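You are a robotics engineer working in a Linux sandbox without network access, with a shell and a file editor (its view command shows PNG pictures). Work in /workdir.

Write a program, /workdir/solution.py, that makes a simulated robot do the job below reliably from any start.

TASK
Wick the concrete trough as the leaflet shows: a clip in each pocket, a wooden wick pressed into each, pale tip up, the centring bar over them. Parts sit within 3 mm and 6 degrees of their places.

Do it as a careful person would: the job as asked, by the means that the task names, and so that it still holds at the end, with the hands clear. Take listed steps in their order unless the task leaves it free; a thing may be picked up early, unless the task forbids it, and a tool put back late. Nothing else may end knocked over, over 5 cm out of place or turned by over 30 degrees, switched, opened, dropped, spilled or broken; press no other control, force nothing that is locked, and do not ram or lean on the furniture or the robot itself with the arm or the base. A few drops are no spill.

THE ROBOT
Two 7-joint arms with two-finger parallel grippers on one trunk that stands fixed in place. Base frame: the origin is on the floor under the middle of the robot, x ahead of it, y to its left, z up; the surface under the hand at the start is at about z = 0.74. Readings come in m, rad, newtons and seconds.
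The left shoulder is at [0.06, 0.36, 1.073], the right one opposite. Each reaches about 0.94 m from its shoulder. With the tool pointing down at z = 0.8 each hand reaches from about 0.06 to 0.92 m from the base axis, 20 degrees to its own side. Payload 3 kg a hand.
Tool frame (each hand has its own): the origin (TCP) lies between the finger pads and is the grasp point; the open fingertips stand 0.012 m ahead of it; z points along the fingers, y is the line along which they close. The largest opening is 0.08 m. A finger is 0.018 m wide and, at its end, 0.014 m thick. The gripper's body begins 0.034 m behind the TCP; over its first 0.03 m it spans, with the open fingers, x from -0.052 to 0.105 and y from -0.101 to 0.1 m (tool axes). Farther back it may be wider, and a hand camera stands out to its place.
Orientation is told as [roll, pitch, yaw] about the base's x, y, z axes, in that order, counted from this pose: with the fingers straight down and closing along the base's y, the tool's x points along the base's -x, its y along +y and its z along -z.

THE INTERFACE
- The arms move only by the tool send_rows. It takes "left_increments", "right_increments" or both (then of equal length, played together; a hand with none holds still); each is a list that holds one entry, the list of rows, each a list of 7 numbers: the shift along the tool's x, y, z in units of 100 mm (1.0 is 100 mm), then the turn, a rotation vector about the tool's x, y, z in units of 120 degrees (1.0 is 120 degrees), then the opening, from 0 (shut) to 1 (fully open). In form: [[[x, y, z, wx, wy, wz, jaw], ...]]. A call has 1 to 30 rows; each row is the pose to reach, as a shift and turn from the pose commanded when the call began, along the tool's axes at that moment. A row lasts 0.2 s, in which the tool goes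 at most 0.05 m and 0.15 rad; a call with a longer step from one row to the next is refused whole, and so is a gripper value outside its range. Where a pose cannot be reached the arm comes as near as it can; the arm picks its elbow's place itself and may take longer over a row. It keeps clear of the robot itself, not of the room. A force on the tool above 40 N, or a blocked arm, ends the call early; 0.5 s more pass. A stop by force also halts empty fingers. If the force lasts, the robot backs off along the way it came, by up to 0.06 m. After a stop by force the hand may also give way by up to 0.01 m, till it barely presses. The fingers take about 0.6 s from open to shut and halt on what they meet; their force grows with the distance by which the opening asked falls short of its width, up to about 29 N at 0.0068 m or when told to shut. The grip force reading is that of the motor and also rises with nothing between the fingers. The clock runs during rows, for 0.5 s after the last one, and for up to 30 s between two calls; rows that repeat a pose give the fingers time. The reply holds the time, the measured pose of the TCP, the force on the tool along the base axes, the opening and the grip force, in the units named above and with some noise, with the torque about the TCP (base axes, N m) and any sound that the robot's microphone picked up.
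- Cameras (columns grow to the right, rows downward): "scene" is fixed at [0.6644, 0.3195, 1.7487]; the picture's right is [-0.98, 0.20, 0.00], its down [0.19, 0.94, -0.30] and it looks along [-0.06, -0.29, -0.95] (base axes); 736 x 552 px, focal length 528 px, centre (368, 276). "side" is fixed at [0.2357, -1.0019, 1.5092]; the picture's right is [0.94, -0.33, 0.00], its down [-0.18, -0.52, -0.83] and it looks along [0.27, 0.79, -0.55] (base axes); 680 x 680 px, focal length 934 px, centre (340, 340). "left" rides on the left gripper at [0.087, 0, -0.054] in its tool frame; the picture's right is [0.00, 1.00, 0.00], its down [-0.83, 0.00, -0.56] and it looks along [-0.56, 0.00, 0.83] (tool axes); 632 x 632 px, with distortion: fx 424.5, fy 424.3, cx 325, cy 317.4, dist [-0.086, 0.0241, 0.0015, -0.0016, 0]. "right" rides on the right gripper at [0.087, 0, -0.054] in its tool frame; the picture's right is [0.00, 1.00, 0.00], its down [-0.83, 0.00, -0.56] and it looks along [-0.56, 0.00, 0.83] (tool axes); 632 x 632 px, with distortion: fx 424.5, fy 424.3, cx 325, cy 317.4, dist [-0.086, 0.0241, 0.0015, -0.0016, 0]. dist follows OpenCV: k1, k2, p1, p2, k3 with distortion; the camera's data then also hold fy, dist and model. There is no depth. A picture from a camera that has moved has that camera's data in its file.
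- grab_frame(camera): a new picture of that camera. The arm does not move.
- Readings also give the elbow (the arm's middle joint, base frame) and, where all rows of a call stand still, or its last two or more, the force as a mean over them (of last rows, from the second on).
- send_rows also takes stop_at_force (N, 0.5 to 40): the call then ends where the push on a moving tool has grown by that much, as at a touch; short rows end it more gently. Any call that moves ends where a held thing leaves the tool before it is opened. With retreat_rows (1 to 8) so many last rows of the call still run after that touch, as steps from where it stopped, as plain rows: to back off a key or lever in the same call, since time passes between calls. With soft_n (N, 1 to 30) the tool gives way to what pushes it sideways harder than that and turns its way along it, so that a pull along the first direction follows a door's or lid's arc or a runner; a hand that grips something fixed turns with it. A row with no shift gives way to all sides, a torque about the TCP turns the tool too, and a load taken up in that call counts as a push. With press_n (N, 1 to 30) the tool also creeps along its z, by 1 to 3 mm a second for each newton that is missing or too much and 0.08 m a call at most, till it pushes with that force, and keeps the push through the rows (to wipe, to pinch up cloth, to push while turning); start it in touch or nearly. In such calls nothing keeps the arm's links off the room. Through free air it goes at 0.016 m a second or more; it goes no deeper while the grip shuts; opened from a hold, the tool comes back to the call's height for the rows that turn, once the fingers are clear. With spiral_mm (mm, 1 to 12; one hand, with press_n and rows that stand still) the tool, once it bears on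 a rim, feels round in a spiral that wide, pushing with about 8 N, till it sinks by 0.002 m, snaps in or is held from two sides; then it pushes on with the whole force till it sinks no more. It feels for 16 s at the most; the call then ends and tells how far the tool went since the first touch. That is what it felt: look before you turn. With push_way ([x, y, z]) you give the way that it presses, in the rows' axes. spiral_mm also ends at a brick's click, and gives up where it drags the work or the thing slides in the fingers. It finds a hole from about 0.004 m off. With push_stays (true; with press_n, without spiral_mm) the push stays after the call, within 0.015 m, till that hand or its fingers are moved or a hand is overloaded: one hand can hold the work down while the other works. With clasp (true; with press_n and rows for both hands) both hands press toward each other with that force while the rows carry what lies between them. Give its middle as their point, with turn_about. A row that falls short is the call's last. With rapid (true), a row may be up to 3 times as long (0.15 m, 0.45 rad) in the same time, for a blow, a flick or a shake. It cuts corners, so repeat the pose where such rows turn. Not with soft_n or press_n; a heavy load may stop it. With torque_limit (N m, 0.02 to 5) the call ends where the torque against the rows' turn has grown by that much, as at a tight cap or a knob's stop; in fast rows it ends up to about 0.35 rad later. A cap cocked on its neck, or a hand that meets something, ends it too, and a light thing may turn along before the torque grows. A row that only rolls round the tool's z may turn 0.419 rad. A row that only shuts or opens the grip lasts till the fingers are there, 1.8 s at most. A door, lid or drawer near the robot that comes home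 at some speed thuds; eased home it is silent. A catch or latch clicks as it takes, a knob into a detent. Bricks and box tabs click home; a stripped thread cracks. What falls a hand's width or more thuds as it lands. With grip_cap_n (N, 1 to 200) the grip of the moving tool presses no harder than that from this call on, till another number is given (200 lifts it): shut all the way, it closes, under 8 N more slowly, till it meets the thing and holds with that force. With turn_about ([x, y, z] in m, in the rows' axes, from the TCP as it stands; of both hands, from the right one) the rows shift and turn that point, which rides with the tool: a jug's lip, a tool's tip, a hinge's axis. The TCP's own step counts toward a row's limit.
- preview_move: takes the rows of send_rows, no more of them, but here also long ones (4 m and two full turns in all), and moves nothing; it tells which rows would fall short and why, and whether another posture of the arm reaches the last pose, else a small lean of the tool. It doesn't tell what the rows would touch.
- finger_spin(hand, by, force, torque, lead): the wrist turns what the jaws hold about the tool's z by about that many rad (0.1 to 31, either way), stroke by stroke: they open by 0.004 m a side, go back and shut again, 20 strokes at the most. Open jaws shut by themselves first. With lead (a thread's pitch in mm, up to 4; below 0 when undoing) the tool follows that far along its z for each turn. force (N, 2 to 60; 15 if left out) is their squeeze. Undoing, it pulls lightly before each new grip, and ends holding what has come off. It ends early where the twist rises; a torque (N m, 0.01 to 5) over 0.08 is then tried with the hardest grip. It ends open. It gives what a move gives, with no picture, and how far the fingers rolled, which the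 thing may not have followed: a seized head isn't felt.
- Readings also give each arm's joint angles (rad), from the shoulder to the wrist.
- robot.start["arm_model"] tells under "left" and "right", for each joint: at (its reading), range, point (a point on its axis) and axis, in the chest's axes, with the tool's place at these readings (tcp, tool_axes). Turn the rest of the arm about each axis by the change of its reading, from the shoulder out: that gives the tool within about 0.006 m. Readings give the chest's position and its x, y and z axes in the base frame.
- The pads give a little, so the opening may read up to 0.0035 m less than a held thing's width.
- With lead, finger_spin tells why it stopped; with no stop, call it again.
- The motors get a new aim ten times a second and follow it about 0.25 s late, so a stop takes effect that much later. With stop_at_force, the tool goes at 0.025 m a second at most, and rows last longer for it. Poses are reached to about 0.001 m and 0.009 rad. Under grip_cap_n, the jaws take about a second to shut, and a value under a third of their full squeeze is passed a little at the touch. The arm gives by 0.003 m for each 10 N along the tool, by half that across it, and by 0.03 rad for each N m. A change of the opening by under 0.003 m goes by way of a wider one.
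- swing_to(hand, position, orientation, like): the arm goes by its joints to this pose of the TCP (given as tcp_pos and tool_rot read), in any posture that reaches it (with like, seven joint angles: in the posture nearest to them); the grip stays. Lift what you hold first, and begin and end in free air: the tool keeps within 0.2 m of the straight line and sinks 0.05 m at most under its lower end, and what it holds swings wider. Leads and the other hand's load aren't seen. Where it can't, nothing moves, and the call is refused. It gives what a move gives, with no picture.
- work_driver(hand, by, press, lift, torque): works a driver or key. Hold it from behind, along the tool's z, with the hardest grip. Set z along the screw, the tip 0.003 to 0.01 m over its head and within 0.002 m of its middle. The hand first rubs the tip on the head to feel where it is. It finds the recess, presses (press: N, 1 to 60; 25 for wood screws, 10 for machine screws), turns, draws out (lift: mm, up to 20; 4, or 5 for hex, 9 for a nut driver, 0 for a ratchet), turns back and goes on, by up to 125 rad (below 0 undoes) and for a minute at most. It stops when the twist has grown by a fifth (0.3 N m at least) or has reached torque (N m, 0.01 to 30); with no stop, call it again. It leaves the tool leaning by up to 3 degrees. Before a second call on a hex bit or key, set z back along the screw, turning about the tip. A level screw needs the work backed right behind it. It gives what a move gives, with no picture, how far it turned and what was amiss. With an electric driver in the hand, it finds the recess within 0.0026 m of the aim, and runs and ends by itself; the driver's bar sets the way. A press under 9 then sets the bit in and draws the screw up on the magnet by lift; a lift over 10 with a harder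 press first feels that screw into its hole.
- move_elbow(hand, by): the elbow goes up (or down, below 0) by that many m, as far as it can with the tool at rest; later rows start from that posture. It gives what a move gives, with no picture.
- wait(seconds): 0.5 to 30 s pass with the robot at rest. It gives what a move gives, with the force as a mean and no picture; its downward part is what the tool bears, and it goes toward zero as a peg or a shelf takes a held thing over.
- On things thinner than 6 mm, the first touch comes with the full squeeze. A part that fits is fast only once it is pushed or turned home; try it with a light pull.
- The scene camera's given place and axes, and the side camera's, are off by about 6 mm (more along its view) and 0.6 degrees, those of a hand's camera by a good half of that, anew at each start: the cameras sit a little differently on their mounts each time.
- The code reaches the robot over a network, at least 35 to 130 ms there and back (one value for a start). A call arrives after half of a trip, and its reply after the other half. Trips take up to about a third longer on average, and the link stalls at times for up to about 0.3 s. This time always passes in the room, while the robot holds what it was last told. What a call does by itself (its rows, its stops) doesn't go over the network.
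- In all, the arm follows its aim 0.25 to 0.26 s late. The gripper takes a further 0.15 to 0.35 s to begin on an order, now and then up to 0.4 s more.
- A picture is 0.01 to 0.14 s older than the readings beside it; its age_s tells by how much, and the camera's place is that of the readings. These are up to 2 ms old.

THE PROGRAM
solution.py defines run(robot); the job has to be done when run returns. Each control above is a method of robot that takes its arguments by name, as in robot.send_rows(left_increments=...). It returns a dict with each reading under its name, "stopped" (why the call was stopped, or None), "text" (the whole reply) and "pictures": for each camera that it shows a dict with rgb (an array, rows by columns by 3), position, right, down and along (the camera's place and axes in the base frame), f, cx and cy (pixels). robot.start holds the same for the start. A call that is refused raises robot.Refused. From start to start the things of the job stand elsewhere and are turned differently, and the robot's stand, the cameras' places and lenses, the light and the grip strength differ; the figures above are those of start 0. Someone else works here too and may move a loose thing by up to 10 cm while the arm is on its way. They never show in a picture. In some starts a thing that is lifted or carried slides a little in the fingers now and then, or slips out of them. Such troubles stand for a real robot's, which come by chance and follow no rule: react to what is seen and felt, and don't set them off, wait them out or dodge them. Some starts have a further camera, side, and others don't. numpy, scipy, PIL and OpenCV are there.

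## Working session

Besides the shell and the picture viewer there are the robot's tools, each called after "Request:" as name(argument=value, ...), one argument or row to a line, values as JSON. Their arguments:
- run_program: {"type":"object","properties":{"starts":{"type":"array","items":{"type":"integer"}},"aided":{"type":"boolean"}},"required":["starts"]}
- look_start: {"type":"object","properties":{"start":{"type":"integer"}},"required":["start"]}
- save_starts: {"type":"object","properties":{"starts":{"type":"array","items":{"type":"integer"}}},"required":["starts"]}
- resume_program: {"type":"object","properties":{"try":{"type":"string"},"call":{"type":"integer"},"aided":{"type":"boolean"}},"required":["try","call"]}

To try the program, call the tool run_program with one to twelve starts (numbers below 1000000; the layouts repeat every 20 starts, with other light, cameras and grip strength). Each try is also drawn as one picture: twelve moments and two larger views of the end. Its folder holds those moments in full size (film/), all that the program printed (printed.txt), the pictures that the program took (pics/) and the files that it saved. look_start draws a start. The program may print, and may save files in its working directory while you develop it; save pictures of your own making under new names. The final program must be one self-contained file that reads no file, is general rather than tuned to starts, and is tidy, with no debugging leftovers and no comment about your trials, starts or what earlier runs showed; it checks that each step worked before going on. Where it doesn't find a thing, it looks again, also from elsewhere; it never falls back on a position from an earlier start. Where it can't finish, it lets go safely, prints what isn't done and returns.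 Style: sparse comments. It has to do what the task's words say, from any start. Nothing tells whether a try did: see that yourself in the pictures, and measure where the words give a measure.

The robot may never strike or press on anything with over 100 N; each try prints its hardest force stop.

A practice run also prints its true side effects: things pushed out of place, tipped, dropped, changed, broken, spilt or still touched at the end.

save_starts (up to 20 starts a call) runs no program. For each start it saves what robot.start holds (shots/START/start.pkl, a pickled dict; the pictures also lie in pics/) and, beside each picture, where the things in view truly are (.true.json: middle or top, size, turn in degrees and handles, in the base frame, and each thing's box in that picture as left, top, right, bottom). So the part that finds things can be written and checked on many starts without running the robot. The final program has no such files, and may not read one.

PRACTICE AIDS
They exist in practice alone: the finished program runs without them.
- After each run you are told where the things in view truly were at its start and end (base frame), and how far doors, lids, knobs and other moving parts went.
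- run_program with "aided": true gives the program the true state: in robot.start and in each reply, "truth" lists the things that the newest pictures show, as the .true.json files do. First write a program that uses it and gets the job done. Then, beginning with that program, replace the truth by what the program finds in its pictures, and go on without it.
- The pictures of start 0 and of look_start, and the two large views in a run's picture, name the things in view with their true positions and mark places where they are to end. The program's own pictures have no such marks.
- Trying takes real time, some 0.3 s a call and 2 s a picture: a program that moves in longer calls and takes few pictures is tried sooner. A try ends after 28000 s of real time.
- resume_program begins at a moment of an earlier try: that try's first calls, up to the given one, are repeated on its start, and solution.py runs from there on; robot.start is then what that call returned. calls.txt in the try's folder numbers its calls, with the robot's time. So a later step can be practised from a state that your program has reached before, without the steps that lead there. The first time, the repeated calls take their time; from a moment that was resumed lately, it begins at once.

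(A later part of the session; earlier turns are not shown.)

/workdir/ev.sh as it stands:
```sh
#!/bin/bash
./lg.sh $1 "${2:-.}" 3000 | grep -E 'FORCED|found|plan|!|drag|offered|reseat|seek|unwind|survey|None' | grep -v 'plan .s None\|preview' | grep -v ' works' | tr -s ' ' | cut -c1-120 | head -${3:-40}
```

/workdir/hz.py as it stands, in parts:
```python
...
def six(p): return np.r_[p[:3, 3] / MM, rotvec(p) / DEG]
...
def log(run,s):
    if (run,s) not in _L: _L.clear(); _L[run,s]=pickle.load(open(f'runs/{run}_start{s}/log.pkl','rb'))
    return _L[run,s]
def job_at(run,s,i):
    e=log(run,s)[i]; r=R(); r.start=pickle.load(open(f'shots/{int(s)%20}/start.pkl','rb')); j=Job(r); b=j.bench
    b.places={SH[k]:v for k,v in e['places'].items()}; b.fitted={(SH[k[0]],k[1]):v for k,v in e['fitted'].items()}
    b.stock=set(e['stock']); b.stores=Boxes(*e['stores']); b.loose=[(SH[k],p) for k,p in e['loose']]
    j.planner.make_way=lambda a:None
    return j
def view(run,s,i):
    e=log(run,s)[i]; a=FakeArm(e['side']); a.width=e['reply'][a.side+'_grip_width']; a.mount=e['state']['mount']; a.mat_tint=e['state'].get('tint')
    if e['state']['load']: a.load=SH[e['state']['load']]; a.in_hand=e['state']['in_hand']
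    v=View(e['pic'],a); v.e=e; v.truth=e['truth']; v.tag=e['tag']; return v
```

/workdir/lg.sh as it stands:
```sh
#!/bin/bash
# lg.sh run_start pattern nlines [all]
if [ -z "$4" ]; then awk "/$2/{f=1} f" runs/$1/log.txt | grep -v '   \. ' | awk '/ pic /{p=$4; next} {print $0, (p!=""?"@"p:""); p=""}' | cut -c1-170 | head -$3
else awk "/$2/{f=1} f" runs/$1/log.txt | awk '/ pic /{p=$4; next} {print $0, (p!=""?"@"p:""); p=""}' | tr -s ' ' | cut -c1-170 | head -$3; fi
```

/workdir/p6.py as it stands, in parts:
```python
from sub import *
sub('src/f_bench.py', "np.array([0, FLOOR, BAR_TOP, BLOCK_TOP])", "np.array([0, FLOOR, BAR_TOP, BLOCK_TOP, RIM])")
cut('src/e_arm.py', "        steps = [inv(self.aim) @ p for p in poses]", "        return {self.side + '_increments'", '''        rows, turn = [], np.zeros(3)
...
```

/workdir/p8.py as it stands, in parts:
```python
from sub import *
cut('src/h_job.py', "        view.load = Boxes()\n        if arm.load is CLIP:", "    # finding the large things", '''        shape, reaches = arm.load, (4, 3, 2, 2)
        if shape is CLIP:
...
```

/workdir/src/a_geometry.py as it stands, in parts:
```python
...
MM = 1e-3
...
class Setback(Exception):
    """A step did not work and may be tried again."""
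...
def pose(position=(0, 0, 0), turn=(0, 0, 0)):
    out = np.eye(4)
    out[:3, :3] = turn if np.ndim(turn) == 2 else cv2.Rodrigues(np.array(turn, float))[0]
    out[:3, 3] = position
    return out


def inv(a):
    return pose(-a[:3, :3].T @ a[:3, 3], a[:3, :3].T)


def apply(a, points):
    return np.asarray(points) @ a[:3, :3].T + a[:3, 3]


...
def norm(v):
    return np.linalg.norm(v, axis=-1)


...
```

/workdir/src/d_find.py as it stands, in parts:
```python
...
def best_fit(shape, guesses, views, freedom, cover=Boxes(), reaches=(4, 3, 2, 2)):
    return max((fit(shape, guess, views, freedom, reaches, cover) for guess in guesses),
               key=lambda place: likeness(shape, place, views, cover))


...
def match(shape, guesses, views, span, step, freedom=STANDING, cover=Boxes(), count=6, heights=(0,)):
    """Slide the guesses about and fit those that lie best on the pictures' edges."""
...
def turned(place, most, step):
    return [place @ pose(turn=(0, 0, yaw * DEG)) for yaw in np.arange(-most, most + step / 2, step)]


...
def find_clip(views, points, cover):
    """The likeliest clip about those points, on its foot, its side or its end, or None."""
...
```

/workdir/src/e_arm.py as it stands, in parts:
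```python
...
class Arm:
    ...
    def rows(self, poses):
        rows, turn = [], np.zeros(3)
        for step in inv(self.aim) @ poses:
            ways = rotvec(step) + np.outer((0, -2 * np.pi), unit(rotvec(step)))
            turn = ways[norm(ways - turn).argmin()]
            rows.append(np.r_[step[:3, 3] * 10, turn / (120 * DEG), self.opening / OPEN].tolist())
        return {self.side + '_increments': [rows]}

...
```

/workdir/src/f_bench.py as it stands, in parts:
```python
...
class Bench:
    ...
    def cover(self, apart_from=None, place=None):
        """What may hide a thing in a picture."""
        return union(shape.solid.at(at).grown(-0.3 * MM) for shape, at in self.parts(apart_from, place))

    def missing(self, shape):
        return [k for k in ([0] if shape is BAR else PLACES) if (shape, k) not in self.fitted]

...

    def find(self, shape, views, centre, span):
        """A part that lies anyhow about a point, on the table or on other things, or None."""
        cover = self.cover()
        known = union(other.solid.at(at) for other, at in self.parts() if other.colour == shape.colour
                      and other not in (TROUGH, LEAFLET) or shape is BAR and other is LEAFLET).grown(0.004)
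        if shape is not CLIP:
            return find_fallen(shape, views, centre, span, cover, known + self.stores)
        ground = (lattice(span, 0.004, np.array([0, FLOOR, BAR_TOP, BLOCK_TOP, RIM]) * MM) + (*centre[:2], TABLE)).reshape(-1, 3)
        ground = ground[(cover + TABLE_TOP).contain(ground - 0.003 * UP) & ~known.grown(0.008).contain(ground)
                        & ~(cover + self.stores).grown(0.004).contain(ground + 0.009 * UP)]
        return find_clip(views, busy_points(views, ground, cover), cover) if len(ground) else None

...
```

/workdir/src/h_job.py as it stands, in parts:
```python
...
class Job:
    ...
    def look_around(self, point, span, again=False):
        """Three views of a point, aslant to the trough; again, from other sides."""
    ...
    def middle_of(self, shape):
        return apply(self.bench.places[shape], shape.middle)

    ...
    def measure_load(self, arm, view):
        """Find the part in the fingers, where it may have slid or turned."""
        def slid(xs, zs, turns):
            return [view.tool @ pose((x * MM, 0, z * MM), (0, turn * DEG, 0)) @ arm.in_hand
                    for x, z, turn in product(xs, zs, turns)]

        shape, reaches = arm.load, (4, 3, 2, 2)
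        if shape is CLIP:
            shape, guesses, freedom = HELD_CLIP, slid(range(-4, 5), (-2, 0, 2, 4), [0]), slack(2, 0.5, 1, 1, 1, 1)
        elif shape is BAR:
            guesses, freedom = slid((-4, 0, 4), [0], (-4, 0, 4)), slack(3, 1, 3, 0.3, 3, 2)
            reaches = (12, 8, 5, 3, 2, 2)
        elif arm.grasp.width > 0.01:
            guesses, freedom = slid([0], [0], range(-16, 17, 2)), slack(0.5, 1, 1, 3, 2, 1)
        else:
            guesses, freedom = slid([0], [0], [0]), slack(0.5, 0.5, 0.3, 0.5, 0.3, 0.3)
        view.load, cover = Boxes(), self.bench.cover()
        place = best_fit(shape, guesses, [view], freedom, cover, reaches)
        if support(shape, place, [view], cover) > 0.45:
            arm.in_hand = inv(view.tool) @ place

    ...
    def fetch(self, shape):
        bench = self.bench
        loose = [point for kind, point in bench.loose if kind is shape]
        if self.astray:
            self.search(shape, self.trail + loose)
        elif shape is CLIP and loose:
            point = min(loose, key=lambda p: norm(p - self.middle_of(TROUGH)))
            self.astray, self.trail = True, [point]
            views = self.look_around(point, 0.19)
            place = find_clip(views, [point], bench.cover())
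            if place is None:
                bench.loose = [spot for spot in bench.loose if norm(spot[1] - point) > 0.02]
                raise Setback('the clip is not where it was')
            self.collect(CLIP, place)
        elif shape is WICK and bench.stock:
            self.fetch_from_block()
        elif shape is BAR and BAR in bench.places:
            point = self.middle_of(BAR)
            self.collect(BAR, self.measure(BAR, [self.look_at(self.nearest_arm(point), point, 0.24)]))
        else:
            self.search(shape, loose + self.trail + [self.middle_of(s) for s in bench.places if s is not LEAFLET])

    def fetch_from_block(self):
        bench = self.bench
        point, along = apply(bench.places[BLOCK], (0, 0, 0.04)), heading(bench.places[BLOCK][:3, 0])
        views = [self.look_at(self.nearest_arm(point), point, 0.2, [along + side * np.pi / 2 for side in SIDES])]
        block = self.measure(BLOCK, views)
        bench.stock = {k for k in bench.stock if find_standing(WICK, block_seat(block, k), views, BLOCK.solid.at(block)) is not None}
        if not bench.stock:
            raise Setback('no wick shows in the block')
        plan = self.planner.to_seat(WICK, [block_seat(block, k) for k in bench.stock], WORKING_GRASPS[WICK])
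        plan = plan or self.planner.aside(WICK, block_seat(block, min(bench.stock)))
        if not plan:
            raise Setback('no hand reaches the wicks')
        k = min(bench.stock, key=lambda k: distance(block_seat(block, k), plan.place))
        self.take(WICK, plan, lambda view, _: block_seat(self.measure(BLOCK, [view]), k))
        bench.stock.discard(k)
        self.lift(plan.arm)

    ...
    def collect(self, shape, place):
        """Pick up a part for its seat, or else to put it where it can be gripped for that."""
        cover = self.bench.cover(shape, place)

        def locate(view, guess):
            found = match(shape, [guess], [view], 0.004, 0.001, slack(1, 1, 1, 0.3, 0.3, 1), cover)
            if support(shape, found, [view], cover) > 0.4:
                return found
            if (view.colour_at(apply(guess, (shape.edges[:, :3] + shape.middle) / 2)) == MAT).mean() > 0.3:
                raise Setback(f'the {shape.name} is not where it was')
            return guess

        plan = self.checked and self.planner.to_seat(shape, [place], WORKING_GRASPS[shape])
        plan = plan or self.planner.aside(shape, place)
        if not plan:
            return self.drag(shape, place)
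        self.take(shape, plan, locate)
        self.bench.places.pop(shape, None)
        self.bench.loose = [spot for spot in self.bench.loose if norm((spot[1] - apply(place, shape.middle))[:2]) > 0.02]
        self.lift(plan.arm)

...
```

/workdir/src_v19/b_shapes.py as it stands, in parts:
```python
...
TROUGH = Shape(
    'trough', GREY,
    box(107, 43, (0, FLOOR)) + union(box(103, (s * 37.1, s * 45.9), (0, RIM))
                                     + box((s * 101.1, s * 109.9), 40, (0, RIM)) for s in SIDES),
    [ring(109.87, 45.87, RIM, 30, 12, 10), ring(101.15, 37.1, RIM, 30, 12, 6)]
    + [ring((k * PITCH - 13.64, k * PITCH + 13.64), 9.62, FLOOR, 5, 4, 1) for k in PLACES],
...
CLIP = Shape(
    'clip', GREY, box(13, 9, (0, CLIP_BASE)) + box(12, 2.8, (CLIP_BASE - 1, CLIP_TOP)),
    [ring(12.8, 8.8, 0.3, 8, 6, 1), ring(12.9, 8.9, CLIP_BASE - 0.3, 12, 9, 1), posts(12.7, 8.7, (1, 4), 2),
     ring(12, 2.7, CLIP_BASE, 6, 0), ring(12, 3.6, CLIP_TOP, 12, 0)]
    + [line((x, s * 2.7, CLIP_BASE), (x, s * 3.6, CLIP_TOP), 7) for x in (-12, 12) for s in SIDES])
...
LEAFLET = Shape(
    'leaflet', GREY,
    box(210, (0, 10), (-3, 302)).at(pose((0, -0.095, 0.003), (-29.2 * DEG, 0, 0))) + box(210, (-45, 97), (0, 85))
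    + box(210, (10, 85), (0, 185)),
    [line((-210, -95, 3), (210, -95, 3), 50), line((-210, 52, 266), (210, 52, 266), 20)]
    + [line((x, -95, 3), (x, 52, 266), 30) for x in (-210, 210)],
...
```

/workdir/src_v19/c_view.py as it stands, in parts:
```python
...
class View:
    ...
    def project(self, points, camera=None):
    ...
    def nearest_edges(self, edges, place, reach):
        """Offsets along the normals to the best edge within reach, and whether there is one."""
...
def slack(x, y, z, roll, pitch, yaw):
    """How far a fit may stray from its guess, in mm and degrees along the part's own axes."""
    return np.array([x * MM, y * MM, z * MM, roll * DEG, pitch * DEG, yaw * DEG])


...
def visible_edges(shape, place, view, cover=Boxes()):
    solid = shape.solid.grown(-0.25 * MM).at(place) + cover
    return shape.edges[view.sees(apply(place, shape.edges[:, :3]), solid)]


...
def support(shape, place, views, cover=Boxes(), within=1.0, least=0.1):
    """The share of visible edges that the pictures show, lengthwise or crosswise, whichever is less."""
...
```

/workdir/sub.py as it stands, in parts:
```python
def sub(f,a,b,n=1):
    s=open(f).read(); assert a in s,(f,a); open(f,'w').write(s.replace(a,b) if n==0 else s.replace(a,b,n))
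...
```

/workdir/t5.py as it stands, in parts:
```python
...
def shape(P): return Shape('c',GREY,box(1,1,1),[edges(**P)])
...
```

```bash
cd /workdir && cat > p10.py <<'EOF'
from sub import *
sub('src/h_job.py', "if support(shape, place, [view], cover) > 0.45:\n            arm.in_hand", "if support(shape, place, [view], cover, least=0.4) > 0.45:\n            arm.in_hand")
sub('src/h_job.py', '''            point = min(loose, key=lambda p: norm(p - self.middle_of(TROUGH)))
            self.astray, self.trail = True, [point]
            views = self.look_around(point, 0.19)
            place = find_clip(views, [point], bench.cover())
            if place is None:
                bench.loose = [spot for spot in bench.loose if norm(spot[1] - point) > 0.02]
                raise Setback('the clip is not where it was')
            self.collect(CLIP, place)
''', '''            self.fetch_clip(loose)
''')
sub('src/h_job.py', '''    def fetch_from_block(self):
''', '''    def fetch_clip(self, points):
        """The clip next to the leaflet goes first: it is the hardest to get at and needs the choice of pockets."""
        bench = self.bench
        points = sorted(points, key=lambda p: norm(p - self.middle_of(TROUGH)))[:len(bench.missing(CLIP))]
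        point = max(points, key=lambda p: p @ bench.places[LEAFLET][:3, 1])
        self.astray, self.trail = True, [point]
        place = find_clip(self.look_around(point, 0.19), [point], bench.cover())
        if place is None:
            bench.forget_loose(point)
            raise Setback('the clip is not where it was')
        self.collect(CLIP, place)

    def fetch_from_block(self):
''')
sub('src/h_job.py', "        self.bench.loose = [spot for spot in self.bench.loose if norm((spot[1] - apply(place, shape.middle))[:2]) > 0.02]\n", "        self.bench.forget_loose(apply(place, shape.middle))\n")
sub('src/f_bench.py', '''    def find(self, shape, views, centre, span):
''', '''    def forget_loose(self, point):
        self.loose = [(shape, spot) for shape, spot in self.loose if norm((spot - point)[:2]) > 0.02]

    def find(self, shape, views, centre, span):
''')
EOF
python p10.py && ./b.sh "" && cat mk_survey.py g14.py g15.py | head -80; df -h . | tail -1; du -sh runs
```

```text
# keep only the survey pictures of each run, for quick offline checks
import pickle, glob, os
os.makedirs('sv', exist_ok=True)
for f in sorted(glob.glob('runs/*_start*/log.pkl')):
    name = f.split('/')[1]
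    if os.path.exists(f'sv/{name}.pkl'): continue
    L = pickle.load(open(f, 'rb'))
    if len(L) > 16: pickle.dump(L[:17], open(f'sv/{name}.pkl', 'wb'))
from hz import *
import hz
np.set_printoptions(precision=0, suppress=True)
def load(f):
    run,s=f[3:-4].split('_start'); L=pickle.load(open(f,'rb')); hz._L.clear(); hz._L[run,s]=L
    mounts={}
    vs=[view(run,s,i) for i in range(16)]
    return run,s,job_at(run,s,16),vs
if __name__=='__main__':
  for f in sorted(glob.glob('sv/*.pkl')):
    run,s,j,vs=load(f); b=j.bench
    T={(t['name'],tuple(t['centre'])) for v in vs for t in v.truth or [] if t['name'] in('candle','sealed wax carton')}
    C=[np.array(t['centre']) for v in vs for t in v.truth or [] if t['name']=='wick clip']
    st=find_stores(vs[:6],b.cover().grown(0.008)).grown(0.008); b.stores=st; b.loose=[]
    for v in vs[:6]: b.notice(v); b.moved.clear()
    miss=[(n[:6],c[:2],sum(int(v.sees(np.array([c]))[0]) for v in vs[:6])) for n,c in T if not st.contain(np.array(c))[0]]
    false=[(k.name,p[:2]/MM) for k,p in b.loose if min(norm((p-c)[:2]) for c in C)>0.02]
    if miss or false or len(b.loose)-len(false)!=3: print(run,s,len(T),'missed',miss,'false',false,'clips',len(b.loose)-len(false))
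from g14 import *
from PIL import Image
rows=[]
for f in sys.argv[1:]:
    run,s,j,vs=load(f'sv/{f}.pkl'); b=j.bench; ims=[]
    for v in [v for v in vs if v.tag=='survey']:
        im=np.clip(v.rgb*1.3,0,255).astype(np.uint8); im[v.outline(b.stores),2]=230; ims.append(cv2.resize(im,(1800//8,)*2,interpolation=cv2.INTER_AREA))
    rows.append(np.hstack(ims))
Image.fromarray(np.vstack(rows)).save('pics/m.png')
/dev/vda        252G   12G   70G  14% /
9.2G	runs
```

Request:
run_program(
  starts=[100,101,102,103,104,105,106,107,108,109],
)

```text
start 100: the program ran to its end; ended at 565 s after 401 calls; force stops 0; side effects: none; picture: runs/025_start100/film.png
truly, at the start (base frame, m): concrete trough middle [0.652, 0.044, 0.763], turned 83.0 degrees; wick clip middle [0.687, 0.4, 0.751], turned 28.0 degrees; wick clip middle [0.67, 0.263, 0.751], turned 58.0 degrees; wick clip middle [0.755, 0.143, 0.751], turned 106.0 degrees; centring bar middle [0.487, -0.25, 0.748], turned -131.0 degrees; wooden wick middle [0.698, -0.217, 0.781], turned -87.0 degrees; wooden wick middle [0.7, -0.267, 0.781], turned -87.0 degrees; wooden wick middle [0.703, -0.317, 0.781], turned -87.0 degrees; wick block middle [0.702, -0.267, 0.753], turned -87.0 degrees
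truly, at the end (base frame, m): concrete trough middle [0.647, 0.045, 0.763], turned 82.0 degrees; wick clip middle [0.647, 0.046, 0.758], turned -97.0 degrees; wick clip middle [0.655, 0.106, 0.758], turned 82.0 degrees; wick clip middle [0.638, -0.016, 0.758], turned 83.0 degrees; centring bar middle [0.647, 0.045, 0.785], turned -98.0 degrees; wooden wick middle [0.647, 0.046, 0.786], turned -98.0 degrees; wooden wick middle [0.638, -0.016, 0.786], turned -97.0 degrees; wooden wick middle [0.655, 0.106, 0.786], turned -98.0 degrees
Setback: the trough is not where it was.
The trough is wicked.
cpu 62 s, robot 565 s, 101 pictures

start 101: the program ran to its end; ended at 482 s after 339 calls; force stops 0; side effects: none; picture: runs/025_start101/film.png
truly, at the start (base frame, m): concrete trough middle [0.628, 0.144, 0.763], turned -96.0 degrees; wick clip middle [0.673, 0.331, 0.751], turned 26.0 degrees; wick clip middle [0.641, 0.568, 0.751], turned 124.0 degrees; wick clip middle [0.565, 0.532, 0.751], turned 111.0 degrees; centring bar middle [0.466, -0.121, 0.748], turned 19.0 degrees; wooden wick middle [0.789, -0.085, 0.781], turned -127.0 degrees; wooden wick middle [0.759, -0.125, 0.781], turned -127.0 degrees; wooden wick middle [0.729, -0.165, 0.781], turned -127.0 degrees; leaflet middle [0.852, 0.223, 0.873], turned -105.0 degrees; wooden lid middle [0.938, 0.57, 0.819], turned -96.0 degrees
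truly, at the end (base frame, m): concrete trough middle [0.628, 0.144, 0.763], turned -96.0 degrees; wick clip middle [0.62, 0.082, 0.758], turned -96.0 degrees; wick clip middle [0.627, 0.144, 0.758], turned 84.0 degrees; wick clip middle [0.634, 0.205, 0.758], turned 84.0 degrees; centring bar middle [0.627, 0.143, 0.785], turned 84.0 degrees; wooden wick middle [0.634, 0.205, 0.786], turned -96.0 degrees; wooden wick middle [0.627, 0.144, 0.786], turned -96.0 degrees; wooden wick middle [0.62, 0.082, 0.786], turned -96.0 degrees
The trough is wicked.
cpu 56 s, robot 482 s, 83 pictures

start 102: the program ran to its end; ended at 515 s after 350 calls; force stops 0; side effects: none; picture: runs/025_start102/film.png
truly, at the start (base frame, m): concrete trough middle [0.59, -0.001, 0.763], turned -3.0 degrees; wick clip middle [0.763, -0.005, 0.751], turned -141.0 degrees; wick clip middle [0.495, 0.274, 0.751], turned 52.0 degrees; wick clip middle [0.683, 0.216, 0.751], turned -138.0 degrees; centring bar middle [0.586, -0.2, 0.748], turned 124.0 degrees; wooden wick middle [0.785, -0.163, 0.781], turned -108.0 degrees; wooden wick middle [0.77, -0.21, 0.781], turned -108.0 degrees; wooden wick middle [0.754, -0.258, 0.781], turned -108.0 degrees; wick block middle [0.771, -0.211, 0.753], turned -108.0 degrees
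truly, at the end (base frame, m): concrete trough middle [0.589, 0.001, 0.763], turned -4.0 degrees; wick clip middle [0.651, -0.003, 0.758], turned 176.0 degrees; wick clip middle [0.527, 0.005, 0.758], turned 176.0 degrees; wick clip middle [0.589, 0.001, 0.758], turned -4.0 degrees; centring bar middle [0.589, 0.0, 0.785], turned -3.0 degrees; wooden wick middle [0.527, 0.005, 0.786], turned 176.0 degrees; wooden wick middle [0.651, -0.003, 0.786], turned 176.0 degrees; wooden wick middle [0.589, 0.001, 0.786], turned 176.0 degrees
The trough is wicked.
cpu 55 s, robot 515 s, 83 pictures

start 103: the program ran to its end; ended at 781 s after 481 calls; force stops 0; side effects: none; picture: runs/025_start103/film.png
truly, at the start (base frame, m): concrete trough middle [0.525, 0.029, 0.763], turned -173.0 degrees; wick clip middle [0.692, 0.199, 0.751], turned -60.0 degrees; wick clip middle [0.572, 0.13, 0.751], turned -30.0 degrees; wick clip middle [0.687, 0.09, 0.751], turned 93.0 degrees; centring bar middle [0.49, -0.219, 0.748], turned 105.0 degrees; wooden wick middle [0.677, -0.193, 0.781], turned -92.0 degrees; wooden wick middle [0.676, -0.243, 0.781], turned -92.0 degrees; wooden wick middle [0.674, -0.293, 0.781], turned -92.0 degrees; wick block middle [0.677, -0.243, 0.753], turned -92.0 degrees; leaflet middle [0.859, -0.057, 0.873], turned -89.0 degrees
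truly, at the end (base frame, m): concrete trough middle [0.52, 0.03, 0.763], turned -172.0 degrees; wick clip middle [0.581, 0.037, 0.758], turned 7.0 degrees; wick clip middle [0.52, 0.029, 0.758], turned 8.0 degrees; wick clip middle [0.459, 0.022, 0.758], turned 8.0 degrees; centring bar middle [0.52, 0.03, 0.785], turned 7.0 degrees; wooden wick middle [0.581, 0.037, 0.786], turned -173.0 degrees; wooden wick middle [0.52, 0.029, 0.786], turned -173.0 degrees; wooden wick middle [0.459, 0.022, 0.786], turned -173.0 degrees
Setback: the clip slipped out of the fingers.
The trough is wicked.
cpu 129 s, robot 780 s, 109 pictures

start 104: the program ran to its end; ended at 565 s after 409 calls; force stops 0; side effects: none; picture: runs/025_start104/film.png
truly, at the start (base frame, m): concrete trough middle [0.516, 0.079, 0.763], turned 172.0 degrees; wick clip middle [0.691, 0.189, 0.751], turned 177.0 degrees; wick clip middle [0.535, 0.367, 0.751], turned -110.0 degrees; wick clip middle [0.625, 0.286, 0.751], turned 116.0 degrees; centring bar middle [0.549, -0.175, 0.748], turned -103.0 degrees; wooden wick middle [0.65, -0.093, 0.781], turned -94.0 degrees; wooden wick middle [0.647, -0.143, 0.781], turned -94.0 degrees; wooden wick middle [0.644, -0.193, 0.781], turned -94.0 degrees; wick block middle [0.648, -0.143, 0.753], turned -94.0 degrees; sealed wax carton middle [0.888, -0.4, 0.81], turned -96.0 degrees; leaflet middle [0.841, 0.003, 0.873], turned -94.0 degrees
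truly, at the end (base frame, m): concrete trough middle [0.516, 0.079, 0.763], turned 172.0 degrees; wick clip middle [0.578, 0.071, 0.758], turned 172.0 degrees; wick clip middle [0.455, 0.087, 0.758], turned -8.0 degrees; wick clip middle [0.516, 0.078, 0.758], turned 172.0 degrees; centring bar middle [0.516, 0.078, 0.785], turned -7.0 degrees; wooden wick middle [0.578, 0.071, 0.786], turned -8.0 degrees; wooden wick middle [0.455, 0.087, 0.786], turned -8.0 degrees; wooden wick middle [0.516, 0.078, 0.786], turned -8.0 degrees
Setback: the trough is not where it was.
The trough is wicked.
cpu 65 s, robot 565 s, 104 pictures

start 105: the program ran to its end; ended at 1060 s after 853 calls; force stops 0; side effects: none; picture: runs/025_start105/film.png
truly, at the start (base frame, m): concrete trough middle [0.662, 0.182, 0.763], turned -107.0 degrees; wick clip middle [0.505, -0.028, 0.751], turned 92.0 degrees; wick clip middle [0.456, 0.124, 0.751], turned -36.0 degrees; wick clip middle [0.549, 0.046, 0.751], turned -123.0 degrees; centring bar middle [0.347, -0.073, 0.748], turned 149.0 degrees; wooden wick middle [0.668, -0.076, 0.781], turned -102.0 degrees; wooden wick middle [0.658, -0.125, 0.781], turned -102.0 degrees; wooden wick middle [0.647, -0.174, 0.781], turned -102.0 degrees; wick block middle [0.659, -0.125, 0.753], turned -102.0 degrees; leaflet middle [0.869, 0.097, 0.873], turned -94.0 degrees
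truly, at the end (base frame, m): concrete trough middle [0.662, 0.182, 0.763], turned -107.0 degrees; wick clip middle [0.662, 0.183, 0.758], turned 72.0 degrees; wick clip middle [0.681, 0.242, 0.758], turned -107.0 degrees; wick clip middle [0.643, 0.123, 0.758], turned -107.0 degrees; centring bar middle [0.662, 0.182, 0.785], turned 73.0 degrees; wooden wick middle [0.643, 0.123, 0.786], turned -107.0 degrees; wooden wick middle [0.662, 0.183, 0.786], turned -108.0 degrees; wooden wick middle [0.681, 0.242, 0.786], turned -107.0 degrees
Setback: the trough is not where it was.
Setback: the trough is not where it was.
Setback: the trough is not where it was.
Setback: the trough is not where it was.
Setback: the trough is not where it was.
Setback: the trough is not where it was.
Setback: the trough is not where it was.
Setback: the trough is not where it was.
Setback: the trough is not where it was.
Setback: the clip is not where it was.
The trough is wicked.
cpu 112 s, robot 1060 s, 244 pictures

start 106: the program ran to its end; ended at 563 s after 368 calls; force stops 0; side effects: none; picture: runs/025_start106/film.png
truly, at the start (base frame, m): concrete trough middle [0.605, 0.016, 0.763], turned -47.0 degrees; wick clip middle [0.636, 0.222, 0.751], turned 18.0 degrees; wick clip middle [0.594, 0.318, 0.751], turned 108.0 degrees; wick clip middle [0.424, 0.352, 0.751], turned 118.0 degrees; centring bar middle [0.53, -0.223, 0.748], turned 129.0 degrees; wooden wick middle [0.715, -0.155, 0.781], turned -83.0 degrees; wooden wick middle [0.721, -0.205, 0.781], turned -83.0 degrees; wooden wick middle [0.727, -0.255, 0.781], turned -83.0 degrees; wick block middle [0.722, -0.205, 0.753], turned -83.0 degrees; leaflet middle [0.877, 0.015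, 0.873], turned -89.0 degrees; wooden lid middle [0.888, 0.47, 0.819], turned -96.0 degrees
truly, at the end (base frame, m): concrete trough middle [0.602, 0.018, 0.763], turned -46.0 degrees; wick clip middle [0.559, 0.063, 0.758], turned -46.0 degrees; wick clip middle [0.601, 0.018, 0.758], turned 133.0 degrees; wick clip middle [0.645, -0.027, 0.758], turned 133.0 degrees; centring bar middle [0.602, 0.018, 0.785], turned 134.0 degrees; wooden wick middle [0.559, 0.063, 0.786], turned -46.0 degrees; wooden wick middle [0.601, 0.018, 0.786], turned -46.0 degrees; wooden wick middle [0.645, -0.027, 0.786], turned -47.0 degrees
Setback: the clip is not where it was.
The trough is wicked.
cpu 73 s, robot 563 s, 92 pictures

start 107: the program ran to its end; ended at 533 s after 350 calls; force stops 0; side effects: none; picture: runs/025_start107/film.png
truly, at the start (base frame, m): concrete trough middle [0.425, 0.017, 0.763], turned -99.0 degrees; wick clip middle [0.657, 0.059, 0.751], turned 135.0 degrees; wick clip middle [0.487, 0.198, 0.751], turned 114.0 degrees; wick clip middle [0.659, 0.13, 0.751], turned -141.0 degrees; centring bar middle [0.525, -0.31, 0.748], turned -64.0 degrees; wooden wick middle [0.652, -0.231, 0.781], turned -97.0 degrees; wooden wick middle [0.646, -0.281, 0.781], turned -97.0 degrees; wooden wick middle [0.64, -0.331, 0.781], turned -97.0 degrees; leaflet middle [0.831, -0.015, 0.873], turned -84.0 degrees; wick block middle [0.647, -0.281, 0.753], turned -97.0 degrees; wooden lid middle [0.888, 0.37, 0.819], turned -96.0 degrees; candle middle [0.888, 0.37, 0.78], turned -96.0 degrees; wooden lid middle [0.913, 0.465, 0.819], turned -82.0 degrees
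truly, at the end (base frame, m): concrete trough middle [0.425, 0.018, 0.763], turned -99.0 degrees; wick clip middle [0.425, 0.018, 0.758], turned 82.0 degrees; wick clip middle [0.434, 0.079, 0.758], turned 81.0 degrees; wick clip middle [0.415, -0.044, 0.758], turned -99.0 degrees; centring bar middle [0.426, 0.017, 0.785], turned -99.0 degrees; wooden wick middle [0.415, -0.044, 0.786], turned -98.0 degrees; wooden wick middle [0.425, 0.018, 0.786], turned -98.0 degrees; wooden wick middle [0.435, 0.079, 0.786], turned -98.0 degrees
The trough is wicked.
cpu 54 s, robot 533 s, 83 pictures

start 108: the program ran to its end; ended at 611 s after 407 calls; force stops 0; side effects: none; picture: runs/025_start108/film.png
truly, at the start (base frame, m): concrete trough middle [0.644, 0.091, 0.763], turned 83.0 degrees; wick clip middle [0.66, 0.319, 0.751], turned -153.0 degrees; wick clip middle [0.578, 0.375, 0.751], turned -133.0 degrees; wick clip middle [0.53, -0.042, 0.751], turned -47.0 degrees; centring bar middle [0.508, -0.217, 0.748], turned 60.0 degrees; wooden wick middle [0.709, -0.223, 0.781], turned -97.0 degrees; wooden wick middle [0.703, -0.273, 0.781], turned -97.0 degrees; wooden wick middle [0.698, -0.322, 0.781], turned -97.0 degrees; wick block middle [0.704, -0.273, 0.753], turned -97.0 degrees; leaflet middle [0.873, 0.082, 0.873], turned -85.0 degrees
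truly, at the end (base frame, m): concrete trough middle [0.642, 0.09, 0.763], turned 83.0 degrees; wick clip middle [0.643, 0.09, 0.758], turned 84.0 degrees; wick clip middle [0.635, 0.028, 0.758], turned -97.0 degrees; wick clip middle [0.65, 0.152, 0.758], turned -97.0 degrees; centring bar middle [0.642, 0.09, 0.785], turned 83.0 degrees; wooden wick middle [0.643, 0.09, 0.786], turned -96.0 degrees; wooden wick middle [0.635, 0.028, 0.786], turned -96.0 degrees; wooden wick middle [0.65, 0.152, 0.786], turned -97.0 degrees
Setback: the clip is not where it was.
Setback: the left arm did not get there.
The trough is wicked.
cpu 87 s, robot 611 s, 97 pictures

start 109: the program ran to its end; ended at 488 s after 340 calls; force stops 0; side effects: none; picture: runs/025_start109/film.png
truly, at the start (base frame, m): concrete trough middle [0.576, 0.112, 0.763], turned -141.0 degrees; wick clip middle [0.608, 0.328, 0.751], turned 35.0 degrees; wick clip middle [0.52, 0.316, 0.751], turned 176.0 degrees; wick clip middle [0.665, 0.26, 0.751], turned 70.0 degrees; centring bar middle [0.392, -0.133, 0.748], turned -103.0 degrees; wooden wick middle [0.578, -0.047, 0.781], turned -82.0 degrees; wooden wick middle [0.585, -0.096, 0.781], turned -82.0 degrees; wooden wick middle [0.592, -0.146, 0.781], turned -82.0 degrees; wick block middle [0.586, -0.096, 0.753], turned -82.0 degrees
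truly, at the end (base frame, m): concrete trough middle [0.576, 0.112, 0.763], turned -141.0 degrees; wick clip middle [0.576, 0.112, 0.758], turned 39.0 degrees; wick clip middle [0.625, 0.151, 0.758], turned 39.0 degrees; wick clip middle [0.527, 0.073, 0.758], turned 39.0 degrees; centring bar middle [0.576, 0.113, 0.785], turned -141.0 degrees; wooden wick middle [0.527, 0.073, 0.786], turned -141.0 degrees; wooden wick middle [0.576, 0.112, 0.786], turned -142.0 degrees; wooden wick middle [0.625, 0.151, 0.786], turned -141.0 degrees
The trough is wicked.
cpu 54 s, robot 488 s, 83 pictures
```

```bash
cd /workdir; ./lg.sh 025_start105 . 50; ./lg.sh 025_start100 . 14;  ./lg.sh 025_start104 . 14; ./ev.sh 025_start108 . 20
```

```text
   0.0 > survey 
  32.2 > calibrate right @9
  39.9 !  Setback('the trough is not where it was') @10
  39.9 > survey 
  93.0 > calibrate right @26
 101.0 !  Setback('the trough is not where it was') @27
 101.0 > survey 
 154.3 > calibrate right @43
 162.1 !  Setback('the trough is not where it was') @44
 162.1 > survey 
 215.3 > calibrate right @60
 223.5 !  Setback('the trough is not where it was') @61
 223.5 > survey 
 280.5 > calibrate right @77
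 288.6 !  Setback('the trough is not where it was') @78
 288.6 > survey 
 341.9 > calibrate right @94
 349.9 !  Setback('the trough is not where it was') @95
 349.9 > survey 
 403.1 > calibrate right @111
 411.1 !  Setback('the trough is not where it was') @112
 411.1 > survey 
 464.2 > calibrate right @128
 471.9 !  Setback('the trough is not where it was') @129
 471.9 > survey 
 528.9 > calibrate right @145
 536.7 !  Setback('the trough is not where it was') @146
 536.7 > survey 
 590.0 > calibrate right @162
 609.1 > calibrate left @167
 634.4 > fetch clip @172
 634.4 > fetch_clip  
 653.0   found clip [549.64  45.18 751.29] tilt 1 like 0.73 sup 0.75 1s  @175
 653.0   plan 0s left w6/19 [ 0.   0.  21.5] lean 1>0 tilt 0 [642.61 122.58 747.3 ] works 
 653.0 > take clip   
 668.4 > deliver left @177
 668.4   plan 0s left w6/19 [ 0.42  0.   20.96] lean 1>0 tilt 0 [642.61 122.58 747.3 ] works 
 668.4 > insert left  
 671.7   meas trough [-0.39  1.1  -0.22  0.   -0.01 -0.04] sup 0.85 @178
 671.7   load clip change [ 1.11 -0.03 -2.52 -0.02  0.64  0.39] sup 0.75  
 675.1   meas trough [-0.06  0.05 -0.33  0.01 -0.06 -0.02] sup 0.64 @179
 675.1   load clip change [-1.28  0.04  1.46  0.08 -0.61 -0.42] sup 0.69  
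 685.1 > inspect 
 695.3   meas trough [-0.01 -0.49  0.02 -0.02  0.03  0.05] sup 0.99 @182
 695.3   seen clip [-0.33 -0.37 -0.13 -0.56  0.33  0.34] sup 0.73 like 0.45 
 695.3 > fetch clip 
 695.3 > fetch_clip  
 708.0   found clip [505.4  -28.78 751.  ] tilt 1 like 0.68 sup 0.74 2s  @185
 708.0   plan 0s left w6/19 [ 0.   0.  21.5] lean 1>0 tilt 0 [662.19 181.9  746.76] works 
 708.0 > take clip   
   0.0 > survey 
  28.7 > calibrate right @9
  47.0 > calibrate left @14
  64.3 !  Setback('the trough is not where it was') @16
  64.3 > survey 
 127.0 > calibrate left @32
 145.7 > fetch clip @37
 145.7 > fetch_clip  
 165.7   found clip [756.35 142.99 750.84] tilt 2 like 0.69 sup 0.67 1s  @40
 165.7   plan 0s left w6/19 [ 0.   0.  21.5] lean 2>0 tilt 0 [645.25 -16.83 747.3 ] works 
 165.7 > take clip   
 180.9 > deliver left @42
 180.9   plan 0s left w6/19 [ 0.85  0.   20.88] lean 0>0 tilt 0 [645.25 -16.83 747.3 ] works 
 180.9 > insert left  
   0.0 > survey 
  25.3 > calibrate right @9
  43.9 !  Setback('the trough is not where it was') @14
  43.9 > survey 
 101.5 > calibrate right @30
 120.3 > calibrate left @35
 145.4 > fetch clip @40
 145.4 > fetch_clip  
 164.3   found clip [690.69 189.14 752.24] tilt 1 like 0.68 sup 0.73 1s  @43
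 164.3   plan 0s left w6/19 [ 0.   0.  21.5] lean 1>0 tilt 0 [577.28  70.17 747.3 ] works 
 164.3 > take clip   
 180.2 > deliver left @45
 180.2   plan 0s left w6/19 [ 0.61  0.   22.21] lean 0>0 tilt 0 [577.28  70.17 747.3 ] works 
 180.2 > insert left  
 0.0 > survey 
 86.5 found clip [659.41 320.68 751.31] tilt 1 like 0.65 sup 0.65 1s @22
 93.6 ! Setback('the clip is not where it was') @24
 104.2 found clip [577.26 375.79 751.07] tilt 5 like 0.73 sup 0.71 7s @27
 120.8 found clip [577.93 376.17 751.08] tilt 1 like 0.64 sup 0.73 8s @30
 185.6 found clip [727.65 371.35 751.02] tilt 2 like 0.64 sup 0.67 1s @40
 201.8 ! Cramp('the left arm did not get there') 
 251.4 found clip [399.39 124.34 751.04] tilt 2 like 0.64 sup 0.67 8s @46
 327.9 found clip [529.49 -41.49 751.15] tilt 1 like 0.71 sup 0.72 2s @56
```

```bash
cd /workdir && grep -c '> calibrate' runs/02[1-5]_start*/log.txt | grep -v ':2$'; cat > g19.py <<'EOF'
from hz import *
from PIL import Image
np.set_printoptions(precision=2, suppress=True, linewidth=150)
ims=[]
for a in sys.argv[1:]:
    run,s,i=a.split(':'); i=int(i); j=job_at(run,s,i); v=view(run,s,i); T=j.bench.places[TROUGH]
    p=match(TROUGH, turned(T, 3, 1.5), [v], 0.024, 0.002, slack(20, 20, 6, 0.5, 0.5, 5), heights=(-0.007, 0, 0.007))
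    print(a,six(T),six(inv(T)@p),support(TROUGH,p,[v]),support(TROUGH,p,[v],within=1.5))
    c=v.project(apply(p,TROUGH.middle)); S=2
    im=cv2.resize(np.clip(v.rgb,0,255).astype(np.uint8),None,fx=S,fy=S,interpolation=cv2.INTER_CUBIC)
    e=visible_edges(TROUGH,p,v); o,f=v.nearest_edges(e,p,2); px=v.project(apply(p,e[:,:3]))
    for q,ok in zip(px,f&(abs(o)<1)): cv2.circle(im,tuple(((q+.5)*S-.5).round().astype(int)),2,(0,255,0) if ok else (255,0,0),-1)
    x,y=(np.clip(c,225,632-225)*S).astype(int); ims.append(cv2.resize(im[y-450:y+450,x-450:x+450],(640,640),interpolation=cv2.INTER_AREA))
Image.fromarray(np.hstack(ims)).save('pics/m.png')
EOF
python g19.py 025:105:10 025:100:16 025:104:14
```

```text
runs/023_start25/log.txt:3
runs/024_start51/log.txt:3
runs/025_start100/log.txt:3
runs/025_start104/log.txt:3
runs/025_start105/log.txt:11
025:105:10 [ 654.23  182.11  740.     -0.     -0.   -107.48] [ 6.94 10.98  5.96  0.26  0.01 -0.04] 0.6111111111111112 0.6666666666666666
025:100:16 [652.04  44.71 738.79   0.2   -0.   -97.13] [-4.77 -3.1   8.94  0.09  0.08  0.26] 0.5223880597014925 0.5671641791044776
025:104:14 [512.25  78.54 740.     0.     0.    -7.95] [3.7  0.57 0.75 0.01 0.19 0.45] 0.6666666666666666 0.8333333333333334
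```

View /workdir/pics/m.png

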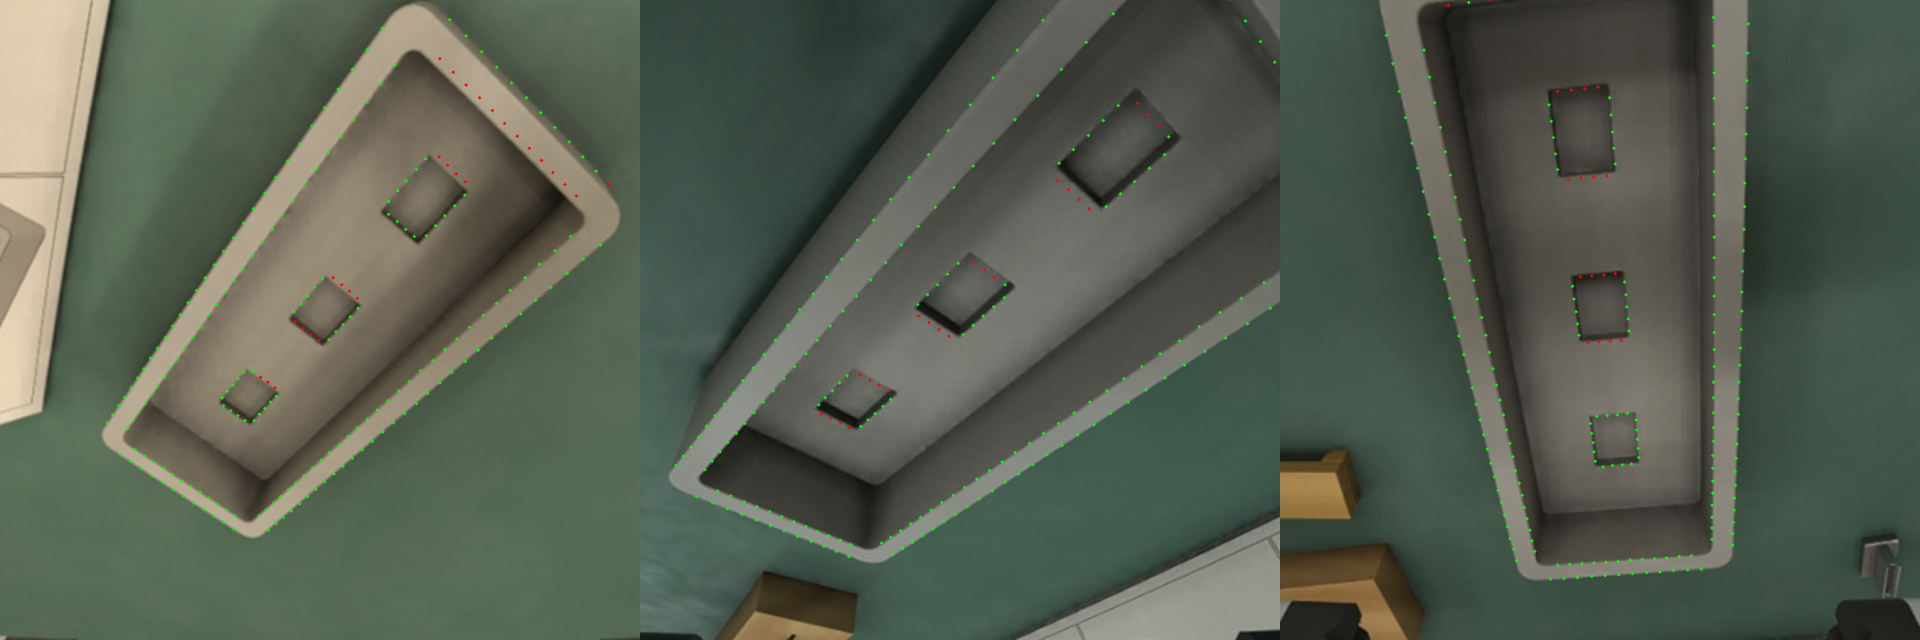

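```bash
cd /workdir && cat > g20.py <<'EOF'
from hz import *
import hz
np.set_printoptions(precision=2, suppress=True, linewidth=150)
rng=np.random.default_rng(0); rows=[]
part=int(sys.argv[1])
for f in sorted(glob.glob('runs/02[2-5]_start*/log.pkl'))[part::2]:
    run,s=f.split('/')[1].split('_start'); L=log(run,s)
    for i in [i for i,e in enumerate(L) if e['tag'].endswith('calibrate')][:14]:
        e=L[i]; v=view(run,s,i); T=e['places']['trough']
        fr=slack(20, 20, 6, 0.5, 0.5, 5)
        p=match(TROUGH, turned(T, 3, 1.5), [v], 0.024, 0.002, fr, heights=(-0.007, 0, 0.007))
        t=time.time()
        q=best_fit(TROUGH,[p@pose((x*MM,0,0)) for x in range(-9,10,3)],[v],fr)
        r=[support(TROUGH,p,[v]),support(TROUGH,q,[v]),time.time()-t]; rows.append(r)
        if min(r[:2])<0.8: print(run,s,i,np.array(r),six(inv(T)@q))
print(len(rows)); print(np.percentile(rows,[0,1,5,50],axis=0))
EOF
(python g20.py 0 > o0.txt & python g20.py 1 > o1.txt; wait); cat o0.txt o1.txt
```

```text
023 25 10 [0.56 1.   0.12] [-6.45 -0.86 -4.27 -0.08 -0.03 -0.14]
024 51 14 [0.63 1.   0.09] [-0.59  2.91  2.19 -0.04  0.2  -0.41]
025 105 10 [0.61 1.   0.09] [ 5.44 10.85  5.41  0.15 -0.56  0.02]
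025 105 27 [0.59 1.   0.08] [ 5.08 10.72  5.45  0.21 -0.56  0.02]
025 105 44 [0.57 1.   0.08] [ 5.31 10.66  5.37  0.25 -0.59  0.01]
025 105 61 [0.58 1.   0.08] [ 5.35 10.99  5.2   0.23 -0.57  0.03]
025 105 78 [0.62 1.   0.08] [ 4.92 10.73  5.02  0.19 -0.54  0.02]
025 105 95 [0.61 1.   0.09] [ 4.81 10.78  5.3   0.21 -0.51  0.02]
025 105 112 [0.6  1.   0.08] [ 5.12 10.69  5.38  0.16 -0.53  0.03]
025 105 129 [0.6  1.   0.08] [ 4.74 10.69  5.44  0.2  -0.52 -0.  ]
025 105 146 [0.6  1.   0.09] [ 5.25 10.83  5.43  0.18 -0.53  0.  ]
149
[[0.56 0.9  0.06]
 [0.58 0.94 0.06]
 [0.61 0.96 0.06]
 [1.   1.   0.09]]
025 100 16 [0.52 1.   0.1 ] [-7.03 -3.72  9.73 -0.27 -0.3   0.11]
025 104 14 [0.67 1.   0.09] [ 2.9   0.59  1.03  0.05 -0.13  0.47]
136
[[0.52 0.93 0.06]
 [0.76 0.94 0.06]
 [0.96 0.96 0.08]
 [1.   1.   0.09]]
```

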